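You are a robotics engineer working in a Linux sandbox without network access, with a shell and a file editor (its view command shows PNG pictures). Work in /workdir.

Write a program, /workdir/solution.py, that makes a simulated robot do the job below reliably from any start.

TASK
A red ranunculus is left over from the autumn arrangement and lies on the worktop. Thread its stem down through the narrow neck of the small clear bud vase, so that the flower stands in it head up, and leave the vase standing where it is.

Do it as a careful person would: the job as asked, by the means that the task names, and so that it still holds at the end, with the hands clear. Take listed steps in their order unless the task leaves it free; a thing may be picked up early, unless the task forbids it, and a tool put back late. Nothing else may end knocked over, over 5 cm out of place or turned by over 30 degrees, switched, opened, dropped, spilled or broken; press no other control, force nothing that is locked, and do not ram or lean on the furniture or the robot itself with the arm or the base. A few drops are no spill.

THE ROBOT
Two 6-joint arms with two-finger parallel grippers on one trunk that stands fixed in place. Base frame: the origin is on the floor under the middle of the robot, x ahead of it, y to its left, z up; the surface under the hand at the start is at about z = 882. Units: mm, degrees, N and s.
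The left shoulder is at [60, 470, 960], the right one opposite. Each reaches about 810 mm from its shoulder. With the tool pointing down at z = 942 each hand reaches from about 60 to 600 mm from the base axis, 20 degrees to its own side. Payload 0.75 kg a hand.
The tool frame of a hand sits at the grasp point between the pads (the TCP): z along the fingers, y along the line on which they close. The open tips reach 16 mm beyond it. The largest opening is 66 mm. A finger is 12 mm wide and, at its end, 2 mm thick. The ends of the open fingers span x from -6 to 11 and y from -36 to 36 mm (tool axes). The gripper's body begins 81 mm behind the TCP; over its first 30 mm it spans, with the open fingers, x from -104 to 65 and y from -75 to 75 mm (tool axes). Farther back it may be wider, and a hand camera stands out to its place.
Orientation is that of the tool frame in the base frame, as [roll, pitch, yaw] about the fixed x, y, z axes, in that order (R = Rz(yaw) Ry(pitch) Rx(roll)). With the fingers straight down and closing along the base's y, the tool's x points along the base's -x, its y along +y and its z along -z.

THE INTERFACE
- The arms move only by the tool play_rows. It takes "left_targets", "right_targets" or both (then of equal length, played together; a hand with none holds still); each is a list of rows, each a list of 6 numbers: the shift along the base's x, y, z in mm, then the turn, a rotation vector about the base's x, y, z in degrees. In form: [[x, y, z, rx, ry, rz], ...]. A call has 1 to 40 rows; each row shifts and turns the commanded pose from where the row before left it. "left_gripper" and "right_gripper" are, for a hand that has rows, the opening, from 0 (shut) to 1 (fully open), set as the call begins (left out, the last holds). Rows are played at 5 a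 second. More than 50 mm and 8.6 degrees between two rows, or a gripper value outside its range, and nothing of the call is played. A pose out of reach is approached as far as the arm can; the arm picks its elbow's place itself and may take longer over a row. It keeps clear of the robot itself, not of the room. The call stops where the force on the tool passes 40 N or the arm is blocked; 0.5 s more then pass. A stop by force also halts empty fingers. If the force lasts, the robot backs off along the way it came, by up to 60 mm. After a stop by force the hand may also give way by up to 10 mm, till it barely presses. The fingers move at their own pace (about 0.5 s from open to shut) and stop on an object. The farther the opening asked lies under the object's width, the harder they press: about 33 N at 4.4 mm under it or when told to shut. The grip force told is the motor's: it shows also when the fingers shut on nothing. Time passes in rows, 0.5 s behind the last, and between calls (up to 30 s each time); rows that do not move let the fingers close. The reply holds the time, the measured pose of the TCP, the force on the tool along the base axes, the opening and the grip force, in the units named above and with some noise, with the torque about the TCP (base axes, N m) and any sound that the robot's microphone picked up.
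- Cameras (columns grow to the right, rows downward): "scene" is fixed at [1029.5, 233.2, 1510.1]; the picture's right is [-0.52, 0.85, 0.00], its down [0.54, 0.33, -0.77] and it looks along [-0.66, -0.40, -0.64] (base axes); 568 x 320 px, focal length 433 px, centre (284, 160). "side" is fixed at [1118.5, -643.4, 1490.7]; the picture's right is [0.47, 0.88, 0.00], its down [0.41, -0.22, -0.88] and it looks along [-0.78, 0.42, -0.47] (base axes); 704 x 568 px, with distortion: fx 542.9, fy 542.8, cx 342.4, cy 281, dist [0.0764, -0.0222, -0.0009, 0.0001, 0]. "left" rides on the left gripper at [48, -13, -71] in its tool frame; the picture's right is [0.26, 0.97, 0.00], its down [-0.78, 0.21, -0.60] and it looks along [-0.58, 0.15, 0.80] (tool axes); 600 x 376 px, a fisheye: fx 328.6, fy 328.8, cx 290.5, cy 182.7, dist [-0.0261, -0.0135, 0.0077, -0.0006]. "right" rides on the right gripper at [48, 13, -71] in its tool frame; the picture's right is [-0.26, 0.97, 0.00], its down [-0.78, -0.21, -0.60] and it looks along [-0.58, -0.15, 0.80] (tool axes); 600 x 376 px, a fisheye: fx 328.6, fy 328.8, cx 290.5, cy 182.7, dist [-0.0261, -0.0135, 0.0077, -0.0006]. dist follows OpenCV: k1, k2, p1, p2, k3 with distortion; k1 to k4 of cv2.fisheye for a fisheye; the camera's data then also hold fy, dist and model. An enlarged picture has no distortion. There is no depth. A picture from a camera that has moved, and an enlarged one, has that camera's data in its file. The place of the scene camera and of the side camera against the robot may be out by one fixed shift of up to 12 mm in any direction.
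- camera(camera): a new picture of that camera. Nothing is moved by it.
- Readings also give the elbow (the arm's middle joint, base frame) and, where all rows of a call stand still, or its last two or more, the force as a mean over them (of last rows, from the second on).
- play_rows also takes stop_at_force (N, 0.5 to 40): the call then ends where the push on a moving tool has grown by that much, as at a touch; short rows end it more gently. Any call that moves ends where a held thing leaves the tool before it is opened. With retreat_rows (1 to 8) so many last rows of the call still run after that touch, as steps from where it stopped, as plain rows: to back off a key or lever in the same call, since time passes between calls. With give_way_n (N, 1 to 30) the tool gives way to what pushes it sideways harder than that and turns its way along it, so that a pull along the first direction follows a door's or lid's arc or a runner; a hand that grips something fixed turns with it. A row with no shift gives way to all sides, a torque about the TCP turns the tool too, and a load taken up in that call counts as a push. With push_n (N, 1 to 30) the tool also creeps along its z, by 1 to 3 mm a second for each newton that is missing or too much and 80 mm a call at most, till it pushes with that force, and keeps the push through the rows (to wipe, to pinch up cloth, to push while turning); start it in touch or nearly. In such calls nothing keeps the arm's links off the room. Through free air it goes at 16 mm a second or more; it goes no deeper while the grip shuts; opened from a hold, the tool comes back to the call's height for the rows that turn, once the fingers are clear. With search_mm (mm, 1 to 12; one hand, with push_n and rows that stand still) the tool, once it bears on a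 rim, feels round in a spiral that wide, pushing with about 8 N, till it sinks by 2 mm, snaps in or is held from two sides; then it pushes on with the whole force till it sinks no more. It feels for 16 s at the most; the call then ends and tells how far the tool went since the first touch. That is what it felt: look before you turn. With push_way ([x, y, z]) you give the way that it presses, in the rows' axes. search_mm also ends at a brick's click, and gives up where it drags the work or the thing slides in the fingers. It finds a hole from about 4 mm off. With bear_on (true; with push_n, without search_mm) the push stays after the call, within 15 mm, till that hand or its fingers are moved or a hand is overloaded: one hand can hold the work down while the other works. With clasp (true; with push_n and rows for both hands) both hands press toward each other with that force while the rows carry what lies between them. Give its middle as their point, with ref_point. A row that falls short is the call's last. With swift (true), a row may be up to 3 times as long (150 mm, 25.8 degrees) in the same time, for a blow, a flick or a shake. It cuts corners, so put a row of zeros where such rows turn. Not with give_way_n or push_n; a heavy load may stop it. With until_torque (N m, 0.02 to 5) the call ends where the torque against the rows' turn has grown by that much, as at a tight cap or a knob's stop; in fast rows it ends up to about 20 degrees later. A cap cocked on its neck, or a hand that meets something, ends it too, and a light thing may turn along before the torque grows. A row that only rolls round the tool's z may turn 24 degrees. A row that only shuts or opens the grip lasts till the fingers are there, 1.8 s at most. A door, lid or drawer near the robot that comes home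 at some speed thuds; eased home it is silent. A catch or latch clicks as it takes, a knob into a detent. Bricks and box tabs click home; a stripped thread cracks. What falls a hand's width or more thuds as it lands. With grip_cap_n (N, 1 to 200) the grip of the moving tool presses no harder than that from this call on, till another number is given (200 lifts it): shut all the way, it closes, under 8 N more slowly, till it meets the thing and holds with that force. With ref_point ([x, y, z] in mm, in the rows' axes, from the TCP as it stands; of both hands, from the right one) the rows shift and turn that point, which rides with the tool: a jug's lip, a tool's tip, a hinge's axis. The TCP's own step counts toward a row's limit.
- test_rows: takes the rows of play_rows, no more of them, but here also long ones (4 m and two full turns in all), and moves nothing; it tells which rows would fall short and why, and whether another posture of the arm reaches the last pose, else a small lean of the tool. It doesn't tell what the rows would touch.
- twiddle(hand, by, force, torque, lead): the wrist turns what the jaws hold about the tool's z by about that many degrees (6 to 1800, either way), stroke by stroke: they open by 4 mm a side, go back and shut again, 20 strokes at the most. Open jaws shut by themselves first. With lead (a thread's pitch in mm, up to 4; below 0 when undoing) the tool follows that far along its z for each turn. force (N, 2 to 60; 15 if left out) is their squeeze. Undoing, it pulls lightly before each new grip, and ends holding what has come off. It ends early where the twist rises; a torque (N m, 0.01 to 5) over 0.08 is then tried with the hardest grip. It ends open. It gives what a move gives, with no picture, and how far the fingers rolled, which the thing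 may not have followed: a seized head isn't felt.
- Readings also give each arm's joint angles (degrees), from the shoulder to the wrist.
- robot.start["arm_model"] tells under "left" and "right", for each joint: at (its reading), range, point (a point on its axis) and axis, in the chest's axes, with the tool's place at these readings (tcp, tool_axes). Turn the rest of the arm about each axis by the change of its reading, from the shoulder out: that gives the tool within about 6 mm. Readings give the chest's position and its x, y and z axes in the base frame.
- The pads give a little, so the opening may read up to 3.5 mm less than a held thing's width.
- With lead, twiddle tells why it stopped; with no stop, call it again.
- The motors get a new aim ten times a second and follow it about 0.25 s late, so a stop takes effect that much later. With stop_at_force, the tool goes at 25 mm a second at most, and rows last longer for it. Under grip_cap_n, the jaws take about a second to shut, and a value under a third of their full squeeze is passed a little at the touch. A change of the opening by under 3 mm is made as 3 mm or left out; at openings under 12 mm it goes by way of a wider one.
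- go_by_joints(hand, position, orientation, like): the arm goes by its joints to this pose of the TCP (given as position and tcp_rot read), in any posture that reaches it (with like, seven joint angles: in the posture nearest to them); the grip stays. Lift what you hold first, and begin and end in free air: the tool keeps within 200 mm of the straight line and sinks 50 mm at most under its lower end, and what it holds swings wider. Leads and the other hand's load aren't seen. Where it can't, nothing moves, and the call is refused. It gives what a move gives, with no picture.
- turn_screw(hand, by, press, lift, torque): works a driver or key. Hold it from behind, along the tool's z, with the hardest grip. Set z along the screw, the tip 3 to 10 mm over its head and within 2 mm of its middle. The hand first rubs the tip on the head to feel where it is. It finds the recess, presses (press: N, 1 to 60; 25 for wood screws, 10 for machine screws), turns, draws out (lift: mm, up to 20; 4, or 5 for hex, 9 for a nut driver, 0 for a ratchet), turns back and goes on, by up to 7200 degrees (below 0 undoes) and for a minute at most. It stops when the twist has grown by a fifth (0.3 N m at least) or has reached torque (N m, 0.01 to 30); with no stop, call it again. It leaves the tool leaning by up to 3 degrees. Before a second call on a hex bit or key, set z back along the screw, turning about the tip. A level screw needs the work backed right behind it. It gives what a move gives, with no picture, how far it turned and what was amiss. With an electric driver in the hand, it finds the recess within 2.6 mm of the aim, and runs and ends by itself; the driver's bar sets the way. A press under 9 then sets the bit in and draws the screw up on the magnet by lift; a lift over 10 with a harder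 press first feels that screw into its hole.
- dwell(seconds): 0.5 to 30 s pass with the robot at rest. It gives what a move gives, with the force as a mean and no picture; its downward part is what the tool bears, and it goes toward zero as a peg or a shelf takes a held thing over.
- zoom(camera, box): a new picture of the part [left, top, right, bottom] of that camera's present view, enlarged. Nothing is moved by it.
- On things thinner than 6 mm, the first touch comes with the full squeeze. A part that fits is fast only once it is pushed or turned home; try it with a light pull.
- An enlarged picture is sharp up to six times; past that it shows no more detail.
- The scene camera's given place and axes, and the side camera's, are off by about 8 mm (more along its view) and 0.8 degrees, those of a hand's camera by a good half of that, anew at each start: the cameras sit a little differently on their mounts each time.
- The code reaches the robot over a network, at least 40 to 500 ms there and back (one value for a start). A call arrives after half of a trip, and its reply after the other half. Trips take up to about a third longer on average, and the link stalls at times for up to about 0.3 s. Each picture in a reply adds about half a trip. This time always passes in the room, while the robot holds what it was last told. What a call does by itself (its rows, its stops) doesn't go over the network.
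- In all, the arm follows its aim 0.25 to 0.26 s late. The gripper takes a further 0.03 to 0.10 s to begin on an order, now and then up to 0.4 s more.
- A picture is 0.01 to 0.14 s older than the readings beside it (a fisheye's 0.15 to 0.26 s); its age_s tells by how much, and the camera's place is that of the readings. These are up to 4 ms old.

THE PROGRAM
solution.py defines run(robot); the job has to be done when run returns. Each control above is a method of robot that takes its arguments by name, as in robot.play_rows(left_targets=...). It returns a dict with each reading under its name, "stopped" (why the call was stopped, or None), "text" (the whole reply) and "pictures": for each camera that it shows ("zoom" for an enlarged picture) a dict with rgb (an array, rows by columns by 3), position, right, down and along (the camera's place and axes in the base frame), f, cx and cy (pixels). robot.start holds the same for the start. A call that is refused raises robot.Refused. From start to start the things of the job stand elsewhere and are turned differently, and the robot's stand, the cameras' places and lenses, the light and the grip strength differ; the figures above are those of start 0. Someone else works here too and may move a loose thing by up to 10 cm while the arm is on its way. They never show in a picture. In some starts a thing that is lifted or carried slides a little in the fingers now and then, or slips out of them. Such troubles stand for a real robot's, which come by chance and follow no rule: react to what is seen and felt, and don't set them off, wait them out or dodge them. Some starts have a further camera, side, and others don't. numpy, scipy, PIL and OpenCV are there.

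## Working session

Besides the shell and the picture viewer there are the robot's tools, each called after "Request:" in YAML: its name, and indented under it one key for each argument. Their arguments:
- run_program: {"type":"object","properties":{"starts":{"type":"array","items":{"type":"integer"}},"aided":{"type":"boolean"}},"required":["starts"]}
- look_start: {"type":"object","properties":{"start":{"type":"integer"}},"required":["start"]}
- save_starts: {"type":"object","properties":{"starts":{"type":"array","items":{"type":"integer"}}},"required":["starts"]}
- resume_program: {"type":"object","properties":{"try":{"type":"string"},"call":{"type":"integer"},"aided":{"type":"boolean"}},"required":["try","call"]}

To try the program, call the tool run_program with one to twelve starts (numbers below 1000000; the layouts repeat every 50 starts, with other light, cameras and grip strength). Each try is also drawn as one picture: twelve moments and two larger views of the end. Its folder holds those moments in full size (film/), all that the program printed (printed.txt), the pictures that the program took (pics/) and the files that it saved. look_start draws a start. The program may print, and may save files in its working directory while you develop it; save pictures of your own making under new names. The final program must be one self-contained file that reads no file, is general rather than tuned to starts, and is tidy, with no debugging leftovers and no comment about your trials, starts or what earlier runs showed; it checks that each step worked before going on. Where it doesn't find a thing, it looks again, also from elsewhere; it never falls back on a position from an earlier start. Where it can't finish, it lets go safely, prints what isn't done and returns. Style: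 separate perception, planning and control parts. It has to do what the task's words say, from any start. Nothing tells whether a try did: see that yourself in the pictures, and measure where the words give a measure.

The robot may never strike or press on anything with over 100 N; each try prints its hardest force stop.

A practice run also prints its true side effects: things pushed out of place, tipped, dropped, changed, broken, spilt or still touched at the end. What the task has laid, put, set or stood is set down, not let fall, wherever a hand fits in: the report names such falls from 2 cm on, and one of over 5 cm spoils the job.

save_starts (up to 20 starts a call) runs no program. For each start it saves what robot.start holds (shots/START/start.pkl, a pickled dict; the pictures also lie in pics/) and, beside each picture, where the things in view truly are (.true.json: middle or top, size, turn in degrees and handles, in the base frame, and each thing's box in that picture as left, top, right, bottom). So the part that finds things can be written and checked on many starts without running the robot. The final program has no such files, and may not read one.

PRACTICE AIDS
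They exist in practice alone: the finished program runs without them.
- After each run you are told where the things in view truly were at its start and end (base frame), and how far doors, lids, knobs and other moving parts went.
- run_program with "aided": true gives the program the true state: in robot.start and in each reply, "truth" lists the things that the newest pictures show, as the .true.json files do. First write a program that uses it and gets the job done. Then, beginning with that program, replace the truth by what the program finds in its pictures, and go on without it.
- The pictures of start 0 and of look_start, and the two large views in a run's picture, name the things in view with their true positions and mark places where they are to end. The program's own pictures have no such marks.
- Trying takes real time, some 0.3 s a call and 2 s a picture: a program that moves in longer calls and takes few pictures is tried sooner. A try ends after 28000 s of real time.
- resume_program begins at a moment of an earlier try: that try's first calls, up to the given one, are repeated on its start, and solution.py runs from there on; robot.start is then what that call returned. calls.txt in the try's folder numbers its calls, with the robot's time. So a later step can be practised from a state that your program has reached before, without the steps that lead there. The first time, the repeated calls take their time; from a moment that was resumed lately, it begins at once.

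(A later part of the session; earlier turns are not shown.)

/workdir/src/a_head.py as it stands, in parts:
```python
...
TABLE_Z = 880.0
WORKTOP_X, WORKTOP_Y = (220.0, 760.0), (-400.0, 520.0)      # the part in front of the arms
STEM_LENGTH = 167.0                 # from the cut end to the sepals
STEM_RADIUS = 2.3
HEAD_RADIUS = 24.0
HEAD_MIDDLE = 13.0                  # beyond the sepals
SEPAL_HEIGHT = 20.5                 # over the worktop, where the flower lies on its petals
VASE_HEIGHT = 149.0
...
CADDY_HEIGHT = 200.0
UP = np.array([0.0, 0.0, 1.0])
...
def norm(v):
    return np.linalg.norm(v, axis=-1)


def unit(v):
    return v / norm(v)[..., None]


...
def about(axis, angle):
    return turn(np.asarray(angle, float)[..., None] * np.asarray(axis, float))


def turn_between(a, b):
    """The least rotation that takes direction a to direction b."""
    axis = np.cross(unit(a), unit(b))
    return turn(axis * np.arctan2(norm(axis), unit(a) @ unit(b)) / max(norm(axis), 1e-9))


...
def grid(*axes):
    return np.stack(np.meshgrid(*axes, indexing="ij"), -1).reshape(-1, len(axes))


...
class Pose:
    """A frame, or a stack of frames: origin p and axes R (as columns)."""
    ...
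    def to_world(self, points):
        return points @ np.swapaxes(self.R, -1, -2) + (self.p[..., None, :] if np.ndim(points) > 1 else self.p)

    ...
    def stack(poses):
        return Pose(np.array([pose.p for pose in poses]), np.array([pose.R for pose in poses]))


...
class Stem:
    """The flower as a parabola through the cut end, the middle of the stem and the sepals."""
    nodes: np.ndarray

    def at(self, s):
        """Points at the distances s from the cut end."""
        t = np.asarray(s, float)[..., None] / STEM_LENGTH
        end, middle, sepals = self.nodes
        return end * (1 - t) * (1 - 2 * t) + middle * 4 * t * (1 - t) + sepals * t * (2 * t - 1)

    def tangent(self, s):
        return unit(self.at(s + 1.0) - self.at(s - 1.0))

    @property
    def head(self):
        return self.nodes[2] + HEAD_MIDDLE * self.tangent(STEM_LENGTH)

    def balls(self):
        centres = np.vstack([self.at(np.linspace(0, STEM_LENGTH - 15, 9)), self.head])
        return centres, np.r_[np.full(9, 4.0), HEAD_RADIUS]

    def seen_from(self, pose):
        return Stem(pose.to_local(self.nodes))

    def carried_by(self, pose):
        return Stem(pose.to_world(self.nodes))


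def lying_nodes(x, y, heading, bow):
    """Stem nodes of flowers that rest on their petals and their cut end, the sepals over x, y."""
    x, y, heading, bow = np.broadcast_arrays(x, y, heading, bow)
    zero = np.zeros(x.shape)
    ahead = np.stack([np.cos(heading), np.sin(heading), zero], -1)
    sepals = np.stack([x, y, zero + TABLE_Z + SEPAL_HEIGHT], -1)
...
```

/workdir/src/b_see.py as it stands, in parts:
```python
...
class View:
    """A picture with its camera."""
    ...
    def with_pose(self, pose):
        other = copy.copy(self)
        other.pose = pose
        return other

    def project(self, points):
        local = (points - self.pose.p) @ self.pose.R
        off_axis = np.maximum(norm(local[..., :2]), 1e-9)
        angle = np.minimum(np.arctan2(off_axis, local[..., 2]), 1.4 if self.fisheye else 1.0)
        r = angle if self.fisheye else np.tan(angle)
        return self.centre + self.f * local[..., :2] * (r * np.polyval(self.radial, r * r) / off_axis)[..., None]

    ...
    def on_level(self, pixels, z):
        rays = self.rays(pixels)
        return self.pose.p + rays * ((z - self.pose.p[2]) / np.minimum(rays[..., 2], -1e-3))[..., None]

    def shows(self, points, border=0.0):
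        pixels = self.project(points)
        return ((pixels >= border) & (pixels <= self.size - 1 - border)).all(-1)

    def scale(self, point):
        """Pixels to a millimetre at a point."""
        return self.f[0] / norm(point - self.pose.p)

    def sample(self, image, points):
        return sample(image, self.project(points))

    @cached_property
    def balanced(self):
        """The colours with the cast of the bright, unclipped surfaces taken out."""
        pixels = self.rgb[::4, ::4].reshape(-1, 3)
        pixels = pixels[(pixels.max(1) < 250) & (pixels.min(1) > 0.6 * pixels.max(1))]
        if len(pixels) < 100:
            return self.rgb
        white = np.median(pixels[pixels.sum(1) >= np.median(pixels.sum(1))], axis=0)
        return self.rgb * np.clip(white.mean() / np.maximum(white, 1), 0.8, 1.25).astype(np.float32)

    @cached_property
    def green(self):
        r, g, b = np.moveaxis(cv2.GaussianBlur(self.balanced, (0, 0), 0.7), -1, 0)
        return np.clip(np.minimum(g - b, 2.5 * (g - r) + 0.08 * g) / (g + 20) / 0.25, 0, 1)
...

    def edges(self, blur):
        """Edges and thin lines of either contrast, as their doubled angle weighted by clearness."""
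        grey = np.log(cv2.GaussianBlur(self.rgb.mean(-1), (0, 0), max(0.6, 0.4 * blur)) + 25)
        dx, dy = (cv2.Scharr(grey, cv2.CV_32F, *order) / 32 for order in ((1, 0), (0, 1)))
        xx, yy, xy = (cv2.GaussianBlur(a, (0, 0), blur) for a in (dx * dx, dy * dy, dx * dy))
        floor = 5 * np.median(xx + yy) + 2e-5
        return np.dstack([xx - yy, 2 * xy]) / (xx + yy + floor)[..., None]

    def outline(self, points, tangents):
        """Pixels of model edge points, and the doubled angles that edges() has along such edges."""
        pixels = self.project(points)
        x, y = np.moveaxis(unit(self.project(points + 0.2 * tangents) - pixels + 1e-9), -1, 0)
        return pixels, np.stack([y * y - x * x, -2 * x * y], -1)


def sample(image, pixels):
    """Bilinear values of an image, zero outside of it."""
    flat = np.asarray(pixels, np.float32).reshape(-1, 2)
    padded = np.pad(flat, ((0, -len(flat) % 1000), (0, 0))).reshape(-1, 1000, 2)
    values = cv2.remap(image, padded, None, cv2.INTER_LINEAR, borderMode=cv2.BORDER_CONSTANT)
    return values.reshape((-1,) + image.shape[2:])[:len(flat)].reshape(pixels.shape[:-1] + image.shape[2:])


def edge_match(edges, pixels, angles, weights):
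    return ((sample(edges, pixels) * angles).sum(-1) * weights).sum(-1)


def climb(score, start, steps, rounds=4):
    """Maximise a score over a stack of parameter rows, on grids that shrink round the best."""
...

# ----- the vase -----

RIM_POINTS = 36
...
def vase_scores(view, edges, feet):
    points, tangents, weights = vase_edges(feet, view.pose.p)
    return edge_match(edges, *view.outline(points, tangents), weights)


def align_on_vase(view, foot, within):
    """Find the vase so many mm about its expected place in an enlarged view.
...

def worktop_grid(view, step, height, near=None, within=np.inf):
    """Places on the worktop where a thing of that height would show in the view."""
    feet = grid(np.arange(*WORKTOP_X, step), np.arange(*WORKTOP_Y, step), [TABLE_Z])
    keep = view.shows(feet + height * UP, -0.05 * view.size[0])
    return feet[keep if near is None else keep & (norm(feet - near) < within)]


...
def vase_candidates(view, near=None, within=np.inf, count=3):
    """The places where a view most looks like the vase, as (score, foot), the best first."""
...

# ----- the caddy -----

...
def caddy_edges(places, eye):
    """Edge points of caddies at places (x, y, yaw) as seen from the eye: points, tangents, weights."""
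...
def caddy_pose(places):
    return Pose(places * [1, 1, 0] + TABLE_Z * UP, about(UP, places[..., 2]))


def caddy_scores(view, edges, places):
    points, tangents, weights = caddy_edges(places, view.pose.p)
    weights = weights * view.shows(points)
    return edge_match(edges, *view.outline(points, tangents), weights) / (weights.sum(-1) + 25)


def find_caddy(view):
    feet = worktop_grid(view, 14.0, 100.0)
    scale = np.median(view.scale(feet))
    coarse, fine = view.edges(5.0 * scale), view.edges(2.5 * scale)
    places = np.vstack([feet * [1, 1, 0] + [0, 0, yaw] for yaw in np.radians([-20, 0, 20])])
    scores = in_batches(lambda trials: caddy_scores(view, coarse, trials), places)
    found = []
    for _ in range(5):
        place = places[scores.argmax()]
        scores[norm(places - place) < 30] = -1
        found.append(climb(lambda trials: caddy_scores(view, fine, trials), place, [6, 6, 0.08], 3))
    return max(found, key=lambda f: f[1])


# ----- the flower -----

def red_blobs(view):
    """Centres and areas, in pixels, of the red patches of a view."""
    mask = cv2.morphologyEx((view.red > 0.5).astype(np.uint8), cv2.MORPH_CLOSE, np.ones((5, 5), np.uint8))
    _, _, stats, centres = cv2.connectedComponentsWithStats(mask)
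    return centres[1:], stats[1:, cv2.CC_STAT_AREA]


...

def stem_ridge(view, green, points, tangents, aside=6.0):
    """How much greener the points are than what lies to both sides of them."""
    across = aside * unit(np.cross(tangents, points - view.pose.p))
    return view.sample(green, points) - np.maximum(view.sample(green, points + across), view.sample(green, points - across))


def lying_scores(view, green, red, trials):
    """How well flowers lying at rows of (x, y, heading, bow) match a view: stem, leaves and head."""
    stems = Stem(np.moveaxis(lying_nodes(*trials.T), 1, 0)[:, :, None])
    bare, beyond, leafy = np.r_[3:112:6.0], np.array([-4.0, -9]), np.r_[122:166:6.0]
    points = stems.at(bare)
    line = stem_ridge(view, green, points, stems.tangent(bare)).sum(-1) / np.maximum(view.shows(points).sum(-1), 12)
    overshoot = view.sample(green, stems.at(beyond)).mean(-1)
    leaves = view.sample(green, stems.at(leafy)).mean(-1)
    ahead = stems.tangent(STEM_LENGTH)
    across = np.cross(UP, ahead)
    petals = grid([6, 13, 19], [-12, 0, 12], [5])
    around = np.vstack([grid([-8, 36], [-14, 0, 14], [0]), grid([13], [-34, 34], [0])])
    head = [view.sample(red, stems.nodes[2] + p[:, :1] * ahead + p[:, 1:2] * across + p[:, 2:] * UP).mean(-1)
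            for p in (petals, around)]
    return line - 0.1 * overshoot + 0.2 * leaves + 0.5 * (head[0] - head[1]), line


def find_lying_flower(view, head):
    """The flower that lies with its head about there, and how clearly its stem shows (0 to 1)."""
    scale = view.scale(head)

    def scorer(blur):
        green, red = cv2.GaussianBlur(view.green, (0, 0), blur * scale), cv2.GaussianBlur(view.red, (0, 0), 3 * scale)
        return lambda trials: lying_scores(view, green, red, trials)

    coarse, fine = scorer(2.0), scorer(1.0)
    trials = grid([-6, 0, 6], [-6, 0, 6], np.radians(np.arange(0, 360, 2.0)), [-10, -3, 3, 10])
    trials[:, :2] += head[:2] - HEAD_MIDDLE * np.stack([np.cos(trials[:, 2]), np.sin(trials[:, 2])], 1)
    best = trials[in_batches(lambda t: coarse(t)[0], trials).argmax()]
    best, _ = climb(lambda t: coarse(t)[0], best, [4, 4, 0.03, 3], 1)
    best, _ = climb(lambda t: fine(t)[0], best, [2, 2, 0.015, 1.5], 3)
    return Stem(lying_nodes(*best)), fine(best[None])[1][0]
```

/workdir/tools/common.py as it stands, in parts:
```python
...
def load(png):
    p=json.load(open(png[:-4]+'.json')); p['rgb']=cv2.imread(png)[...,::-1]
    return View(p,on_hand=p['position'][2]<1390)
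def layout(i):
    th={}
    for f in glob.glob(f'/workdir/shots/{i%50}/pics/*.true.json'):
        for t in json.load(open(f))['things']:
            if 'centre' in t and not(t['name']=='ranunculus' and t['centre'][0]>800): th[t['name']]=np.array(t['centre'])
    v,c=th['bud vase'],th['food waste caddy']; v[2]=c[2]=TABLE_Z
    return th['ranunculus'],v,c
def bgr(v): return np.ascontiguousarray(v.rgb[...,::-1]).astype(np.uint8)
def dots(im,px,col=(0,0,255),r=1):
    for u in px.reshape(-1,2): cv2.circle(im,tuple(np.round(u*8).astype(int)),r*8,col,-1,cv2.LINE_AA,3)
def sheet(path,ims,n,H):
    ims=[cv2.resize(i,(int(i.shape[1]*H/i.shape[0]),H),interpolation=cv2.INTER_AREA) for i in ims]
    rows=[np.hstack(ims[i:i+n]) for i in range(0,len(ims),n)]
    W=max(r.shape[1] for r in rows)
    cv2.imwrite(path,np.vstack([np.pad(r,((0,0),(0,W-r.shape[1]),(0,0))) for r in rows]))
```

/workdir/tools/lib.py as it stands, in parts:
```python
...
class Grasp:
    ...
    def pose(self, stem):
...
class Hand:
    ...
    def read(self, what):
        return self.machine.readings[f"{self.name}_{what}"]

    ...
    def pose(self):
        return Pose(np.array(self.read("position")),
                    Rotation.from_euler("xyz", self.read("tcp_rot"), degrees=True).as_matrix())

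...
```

View /workdir/view/a.png

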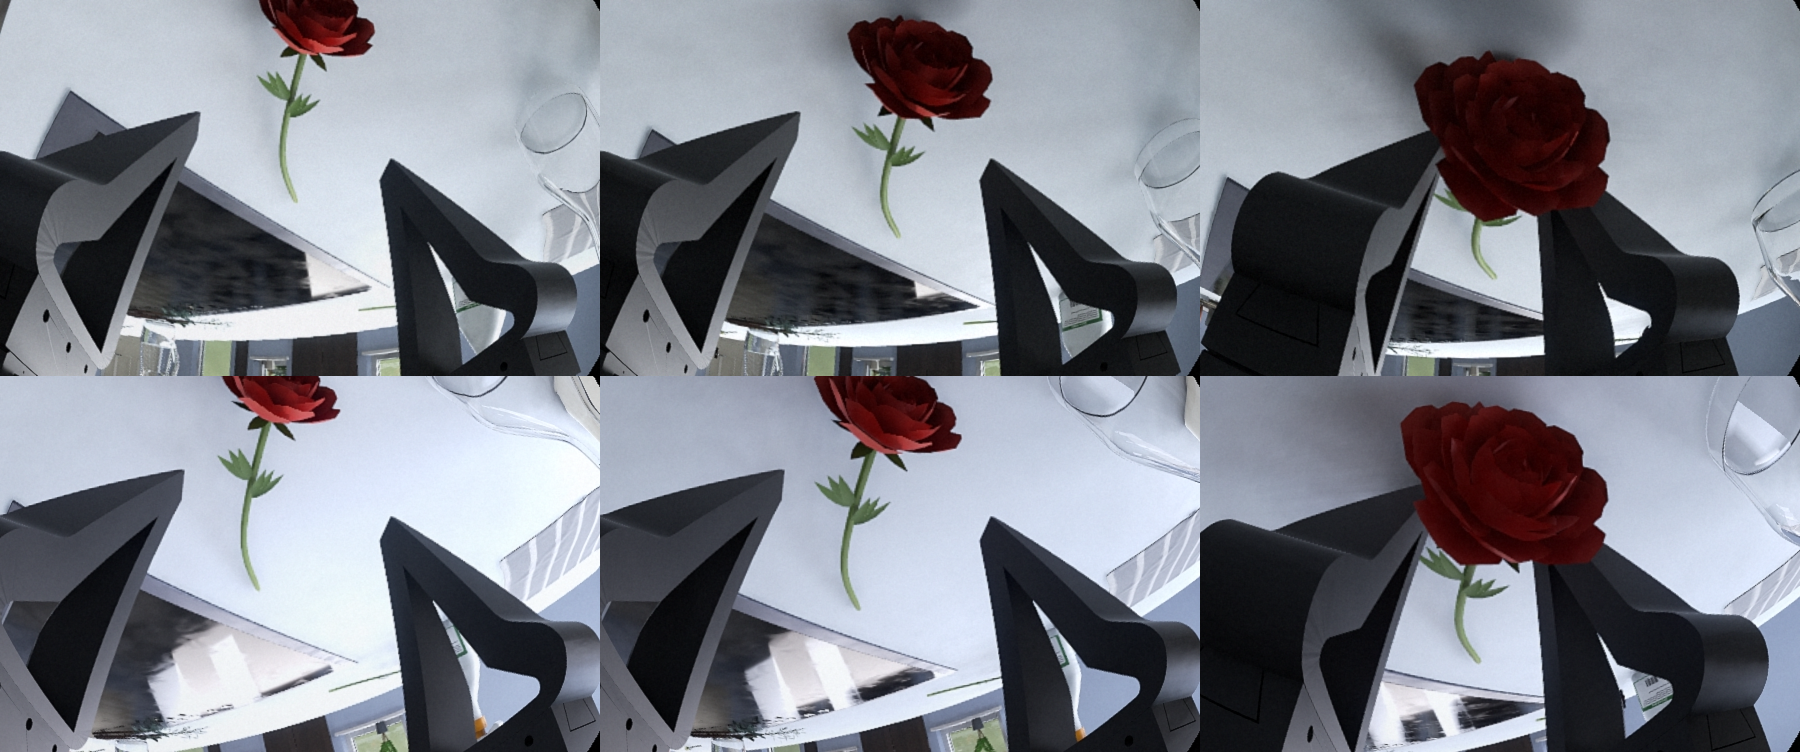

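```bash
cd /workdir; python - <<'E'
p='src/b_see.py'; s=open(p).read()

# ---- caddy: tidy + surface check
a=s.index("def caddy_scores"); b=s.index("# ----- the flower -----")
s=s[:a]+'''def caddy_scores(view, edges, places):
    """How well caddies at the places match a view, by their edges and their plain, light lid."""
    points, tangents, weights = caddy_edges(places, view.pose.p)
    weights = weights * view.shows(points)
    match = edge_match(edges, *view.outline(points, tangents), weights) / (weights.sum(-1) + 25)
    lid = caddy_pose(places).to_world(grid(np.linspace(-66, 66, 4), np.linspace(-78, 78, 4), [CADDY_HEIGHT]))
    plain = view.sample(view.light, lid) * (norm(view.sample(edges, lid)) < 0.45)
    return match * plain.sum(-1) / np.maximum(view.shows(lid).sum(-1), 4)


def find_caddy(view):
    """The caddy's pose, or None, and how well it matches."""
    feet = worktop_grid(view, 14.0, CADDY_HEIGHT / 2)
    if not len(feet):
        return None, 0.0
    scale = np.median(view.scale(feet))
    coarse, fine = view.edges(5.0 * scale), view.edges(2.5 * scale)
    places = np.vstack([feet * [1, 1, 0] + [0, 0, yaw] for yaw in np.radians([-20, 0, 20])])
    scores = in_batches(lambda trials: caddy_scores(view, coarse, trials), places)
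    found = [climb(lambda trials: caddy_scores(view, fine, trials), place, [6, 6, 0.08], 3)
             for place in peaks(places, scores, 30, 6)]
    place, score = max(found, key=lambda f: f[1])
    return caddy_pose(place), score


'''+s[b:]

a=s.index("def worktop_grid"); b=s.index("# ----- the caddy -----")
s=s[:a]+'''def vase_candidates(view, count=3):
    """The places where a view most looks like the vase, as (foot, score), the best first."""
    feet = worktop_grid(view, 6.0, VASE_HEIGHT / 2)
    if not len(feet):
        return []
    scale = np.median(view.scale(feet))
    coarse, fine = view.edges(max(2.0 * scale, 0.9)), view.edges(max(scale, 0.6))
    scores = in_batches(lambda trials: vase_scores(view, coarse, trials), feet)
    found = [climb(lambda trials: vase_scores(view, fine, trials), foot, [2, 2, 5], 3)
             for foot in peaks(feet, scores, 35, 3 * count)]
    found.sort(key=lambda f: -f[1])
    return [(view.on_level(view.project(foot), TABLE_Z), score) for foot, score in found[:count]]


'''+s[b:]
s=s.replace('''# ----- the vase -----
''','''def peaks(places, scores, apart, count):
    """The best places that lie at least so far apart."""
    scores = scores.copy()
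    for _ in range(count):
        place = places[scores.argmax()]
        scores[norm(places - place) < apart] = -1
        yield place


def in_batches(score, trials):
    return np.concatenate([score(trials[k:k + 2000]) for k in range(0, len(trials), 2000)])


def worktop_grid(view, step, height):
    """Places on the worktop where something at that height would show in the view."""
    feet = grid(np.arange(*WORKTOP_X, step), np.arange(*WORKTOP_Y, step), [TABLE_Z])
    return feet[view.shows(feet + height * UP, -0.05 * view.size[0])]


# ----- the vase -----
''')
s=s.replace('''    def edges(self, blur):''','''    @cached_property
    def light(self):
        grey = cv2.GaussianBlur(self.rgb.mean(-1), (0, 0), 1.5)
        return np.clip((grey / np.percentile(grey, 95) - 0.25) / 0.15, 0, 1).astype(np.float32)

    def edges(self, blur):''')
s=s.replace('''    def project(self, points):''','''    def aimed(self, seen, wanted):
        """The view with its camera turned such that what showed at one point shows at another."""
        return self.with_pose(Pose(self.pose.p, turn_between(seen - self.pose.p, wanted - self.pose.p) @ self.pose.R))

    def project(self, points):''')

a=s.index("def stem_ridge")
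s=s[:a]+'''def lying_scores(view, green, red, trials):
    """How well flowers lying at rows of (x, y, heading, bow) match a view, and how well their bare stem does."""
    stems = Stem(np.moveaxis(lying_nodes(*trials.T), 1, 0)[:, :, None])

    def beside(s, distances):
        points = stems.at(s)
        across = unit(np.cross(stems.tangent(s), points - view.pose.p))
        return np.max([view.sample(green, points + d * across) for d in distances], axis=0), view.shows(points)

    bare = np.arange(25.0, 112, 6)
    on_stem, shown = beside(bare, [0])
    line = (on_stem - beside(bare, [-6, 6])[0]).sum(-1) / np.maximum(shown.sum(-1), 9)
    upper = LEAVES_FROM + np.arange(-22.0, 23, 4)
    leafy, shown = beside(upper, [-10, -6, 6, 10])
    leaves = (np.sign(upper - LEAVES_FROM) * (leafy - 0.35) * shown).mean(-1)
    ahead = stems.tangent(STEM_LENGTH)
    petals = grid([6, 13, 19], [-12, 0, 12], [5])
    around = np.vstack([grid([-8, 36], [-14, 0, 14], [0]), grid([13], [-34, 34], [0])])
    inside, outside = (view.sample(red, stems.nodes[2] + p[:, :1] * ahead + p[:, 1:2] * np.cross(UP, ahead) + p[:, 2:] * UP)
                       for p in (petals, around))
    return line + leaves + 0.4 * (inside.mean(-1) - outside.mean(-1)), line


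def best_lying(view, trials):
    """The lying flower that matches best, starting from the trials, and how clearly its stem shows (0 to 1)."""
    scale = view.scale(np.r_[trials[:, :2].mean(0), TABLE_Z])
    red = cv2.GaussianBlur(view.red, (0, 0), 3 * scale)
    coarse, fine = (cv2.GaussianBlur(view.green, (0, 0), blur * scale) for blur in (2.0, 0.8))
    best = trials[in_batches(lambda t: lying_scores(view, coarse, red, t)[0], trials).argmax()]
    best, _ = climb(lambda t: lying_scores(view, coarse, red, t)[0], best, [3, 3, 0.03, 3], 2)
    best, _ = climb(lambda t: lying_scores(view, fine, red, t)[0], best, [2, 2, 0.02, 1.5], 3)
    return Stem(lying_nodes(*best)), lying_scores(view, fine, red, best[None])[1][0]


def flower_by_head(view, head):
    """The flower that lies with its head about there, turned any way."""
    trials = grid([-6, 0, 6], [-6, 0, 6], np.radians(np.arange(0, 360, 2.5)), [-10, 0, 10])
    trials[:, :2] += head[:2] - HEAD_MIDDLE * np.stack([np.cos(trials[:, 2]), np.sin(trials[:, 2])], 1)
    return best_lying(view, trials)


def flower_near(view, stem, within):
    """The flower that lies within so many mm of the given one, turned much the same way."""
    x, y, heading, bow = stem.lying
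    shifts = grid(np.arange(-within, within + 1, 6.0), np.arange(-within, within + 1, 3.0))
    shifts = shifts @ about(UP, heading)[:2, :2].T
    turns = grid(np.radians([-8, -4, 0, 4, 8]), [bow])
    return best_lying(view, np.array([[x + dx, y + dy, heading + by, b] for dx, dy in shifts for by, b in turns]))


@dataclass
class Trace:
    """An upright stem in one view: pixels along its middle, and the pixel of its end."""
    view: View
    pixels: np.ndarray
    end: np.ndarray


def trace_stem(view, stem, top, within):
    """Follow the stem, up to the length top, within so many mm of where it is expected. None if it does not show."""
    step = 0.5
    s, t = np.arange(-50.0, top), np.arange(-2 * within, 2 * within, step)
    line = stem.at(s)
    across = unit(np.cross(stem.tangent(s), line - view.pose.p))
    strip = ndimage.gaussian_filter(view.sample(view.green, line[:, None] + t[:, None] * across[:, None]), (1, 1.6))
    ridge = np.maximum(strip - np.maximum(np.roll(strip, 11, 1), np.roll(strip, -11, 1)), 0)
    u = s / top
    shapes = np.stack([1 - u, u, 4 * u * (1 - u)])
    trials = grid(np.arange(-within, within + 1, 1.5), np.arange(-within, within + 1, 1.5), [-3, 0, 3])
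    rows = np.flatnonzero(s > 0)[::2]

    def columns(offsets, spare=0):
        return np.clip(np.round((offsets - t[0]) / step).astype(int), spare, len(t) - 1 - spare)

    def along(paths):
        return np.minimum(ridge[rows, columns(paths @ shapes[:, rows])], 0.5).sum(-1)

    best, _ = climb(along, trials[along(trials).argmax()], [1, 1, 1.5], 2)
    window = columns(best @ shapes, 6)[:, None] + np.arange(-6, 7)
    values = np.take_along_axis(ridge, window, 1)
    strength = values[:, 2:-2].max(1)
    level = np.percentile(strength[s > 0], 70)
    first = np.cumsum((strength - 0.3 * level)[::-1])[::-1].argmax()
    good = (np.arange(len(s)) > first + 2) & (strength > 0.5 * level)
    if level < 0.12 or good.sum() < 25:
        return None
    weights = np.maximum(values - 0.5 * strength[:, None], 0)[good]
    middles = (t[window[good]] * weights).sum(1) / weights.sum(1)
    return Trace(view, view.project(line[good] + middles[:, None] * across[good]),
                 view.project(line[first] + (best @ shapes)[first] * across[first]))


def off_stem(view, stem, pixels):
    """For each pixel the place along the stem that its ray passes, and the signed distance at which it does."""
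    rays = view.rays(pixels)
    s = np.full(len(rays), STEM_LENGTH / 3)
    for _ in range(4):
        tangent, offset = stem.tangent(s), stem.at(s) - view.pose.p
        crossed = np.cross(tangent, rays)
        s = np.clip(s - (np.cross(offset, rays) * crossed).sum(-1) / (crossed ** 2).sum(-1), -80, STEM_LENGTH + 40)
    return s, (offset * unit(crossed)).sum(-1)


def fit_stem(traces, expected):
    """The stem that passes through the traces, and by how many mm it misses the worst of them."""
    def misses(stem):
        return [off_stem(trace.view, stem, trace.pixels[::3])[1] for trace in traces]

    def residuals(flat):
        stem = Stem(flat.reshape(3, 3))
        chord = stem.nodes[2] - stem.nodes[0]
        return np.concatenate([0.5 * np.concatenate(misses(stem)),
                               [norm(chord) - norm(expected.nodes[2] - expected.nodes[0]), stem.bow @ unit(chord),
                                (stem.nodes[1] - expected.nodes[1]) @ unit(chord)],
                               (stem.bow - expected.bow) / 3, (stem.nodes - expected.nodes).ravel() / 60])

    stem = Stem(least_squares(residuals, expected.nodes.ravel(), loss="soft_l1", max_nfev=30).x.reshape(3, 3))
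    ends = np.sort([off_stem(trace.view, stem, trace.end[None])[0][0] for trace in traces])
    slide = ends[ends < ends[0] + 6].mean()             # a partly hidden stem only ever seems shorter
    return (Stem(stem.at(slide + np.linspace(0, STEM_LENGTH, 3))),
            max(np.median(np.abs(miss)) for miss in misses(stem)))


def shows_head(view, stem):
    """Whether the red head shows at the top of that stem."""
    centres, areas = red_blobs(view)
    scale = view.scale(stem.head)
    near = norm(centres - view.project(stem.head)) < 1.3 * HEAD_RADIUS * scale
    return areas[near].sum() > 0.2 * np.pi * (HEAD_RADIUS * scale) ** 2
'''
open(p,'w').write(s)

p='src/a_head.py'; s=open(p).read()
s=s.replace("STEM_RADIUS = 2.3\n","STEM_RADIUS = 2.3\nLEAVES_FROM = 124.0                 # where the leaves spread from the stem\n")
s=s.replace('''    def balls(self):
        centres''','''    @property
    def bow(self):
        return self.nodes[1] - (self.nodes[0] + self.nodes[2]) / 2

    @property
    def lying(self):
        """The arguments of lying_nodes for a flower on the worktop."""
        ahead = unit((self.nodes[2] - self.nodes[0]) * [1, 1, 0])
        return np.r_[self.nodes[2, :2], np.arctan2(ahead[1], ahead[0]), self.bow @ np.cross(UP, ahead)]

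    def place_at_height(self, z):
        """How far from its cut end an upright stem crosses a level."""
        s = np.linspace(-60, STEM_LENGTH + 60, 100)
        return np.interp(z, self.at(s)[:, 2], s)

    def shifted(self, by):
        return Stem(self.nodes + by)

    def balls(self):
        centres''')
open(p,'w').write(s)
E
cat > tools/t7.py <<'E'
from common import *
import time
# lying flower from the hand camera
for r,i,ks in(('005_start0',0,(10,16)),('005_start5',5,(10,16))):
  f,v,c=layout(i); true=Stem(lying_nodes(f[0]-60,f[1]+49,np.radians(140.6),10.))
  for k in ks:
    w=load(f'runs/{r}/pics/{k:03d}_left.png'); t=time.time()
    s,q=flower_near(w,true.shifted(np.array([20,-15,0])),60)
    print(r,k,round(q,2),s.at(103.)-true.at(103.),s.lying[2:]*[57.3,1],time.time()-t)
ims=[]
for r,i,ks in(('005_start0',0,(38,39,40,44)),('005_start5',5,(37,38,39,43))):
  foot=layout(i)[1]
  ex=Stem(foot+np.array([[0,0,184.],[0,0,267],[0,0,350]]))
  V=[align_on_vase(load(f'runs/{r}/pics/{k:03d}_zoom.png'),foot,40)[0] for k in ks]
  for it in range(2):
    t=time.time(); T=[trace_stem(w,ex,90,40) for w in V]; t1=time.time()
    print([None if x is None else len(x.pixels) for x in T]); T=[x for x in T if x]
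    ex,m=fit_stem(T,ex); print(ex.nodes.ravel()-np.tile(foot,3),ex.bow,m,t1-t,time.time()-t1,[off_stem(x.view,ex,x.end[None])[0][0].round(1) for x in T])
  for a,b in itertools.combinations(range(len(T)),2): print('  ',a,b,fit_stem([T[a],T[b]],ex)[0].nodes[0]-ex.nodes[0])
  for x in T:
    im=bgr(x.view); dots(im,x.pixels[::3]); dots(im,x.end,(255,0,0),2); ims.append(im)
sheet('view/a.png',ims,4,400)
for i in (1,3,8,17,28,30,32,35,38,6,19,12):
  st=pickle.load(open(f'shots/{i}/start.pkl','rb')); f,v,c=layout(i)
  print(i,[(round(s,2),int(norm(p.p-c))) for p,s in(find_caddy(View(st['pictures'][cam])) for cam in('scene','side'))])
E
python tools/t7.py
```

```text
005_start0 10 0.77 [ 13.16 -11.34   0.  ] [143.18  15.25] 0.14979267120361328
005_start0 16 0.72 [ 16.07 -10.36   0.  ] [145.18  13.75] 0.14349102973937988
005_start5 10 0.81 [ 0.51 -6.78  0.  ] [139.75  13.37] 0.14060139656066895
005_start5 16 0.79 [ 1.01 -6.38  0.  ] [140.32  13.37] 0.14402341842651367
[61, 50, 72, 72]
[-18.08 -29.09 197.32 -15.55 -24.24 280.14 -14.15 -22.07 363.13] [ 0.57  1.34 -0.08] 1.0318685401782055 0.0567319393157959 0.21550965309143066 [np.float64(-1.9), np.float64(1.0), np.float64(-1.1), np.float64(1.9)]
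[65, 86, 70, 85]
[-18.14 -29.24 197.32 -15.37 -26.01 280.34 -13.44 -34.53 363.15] [0.42 5.88 0.11] 0.8256580249283552 0.026489734649658203 0.0975639820098877 [np.float64(-2.0), np.float64(0.9), np.float64(-0.9), np.float64(1.9)]
   0 1 [ 0.43  0.98 -0.35]
   0 2 [-0.27 -1.   -1.21]
   0 3 [-0.6  -2.56  0.21]
   1 2 [-1.31  0.5  -0.81]
   1 3 [3.92 2.03 3.35]
   2 3 [ 0.35 -1.54  0.93]
[85, 85, 88, 70]
[  0.37  -7.68 187.86   2.41 -12.71 270.76   2.94 -29.64 352.39] [0.76 5.95 0.64] 0.47015719307103687 0.056494951248168945 0.1657578945159912 [np.float64(-0.6), np.float64(-2.1), np.float64(-0.7), np.float64(3.4)]
[87, 89, 88, 76]
[  0.27  -8.02 188.17   2.52 -13.26 271.3    3.   -35.14 351.9 ] [0.88 8.32 1.26] 0.39867644494721133 0.026913881301879883 0.08392977714538574 [np.float64(-0.2), np.float64(-2.3), np.float64(-1.1), np.float64(3.7)]
   0 1 [ 0.02 -0.04 -1.26]
   0 2 [ 0.17 -1.41 -0.16]
   0 3 [ 0.3  -1.12  1.84]
   1 2 [-0.57 -0.12 -1.93]
   1 3 [0.91 0.12 1.02]
   2 3 [ 0.22 -1.23  1.69]
1 [(np.float64(0.41), 8), (np.float64(0.4), 7)]
3 [(np.float64(0.24), 239), (np.float64(0.53), 13)]
8 [(np.float64(0.51), 5), (np.float64(0.3), 4)]
17 [(np.float64(0.24), 21), (np.float64(0.56), 16)]
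28 [(np.float64(0.17), 123), (np.float64(0.51), 8)]
30 [(np.float64(0.18), 463), (np.float64(0.41), 4)]
32 [(np.float64(0.32), 25), (np.float64(0.17), 593)]
35 [(np.float64(0.46), 29), (np.float64(0.24), 16)]
38 [(np.float64(0.21), 574), (np.float64(0.22), 222)]
6 [(np.float64(0.17), 23), (np.float64(0.5), 20)]
19 [(np.float64(0.55), 10), (np.float64(0.21), 4)]
12 [(np.float64(0.31), 13), (np.float64(0.3), 29)]
```

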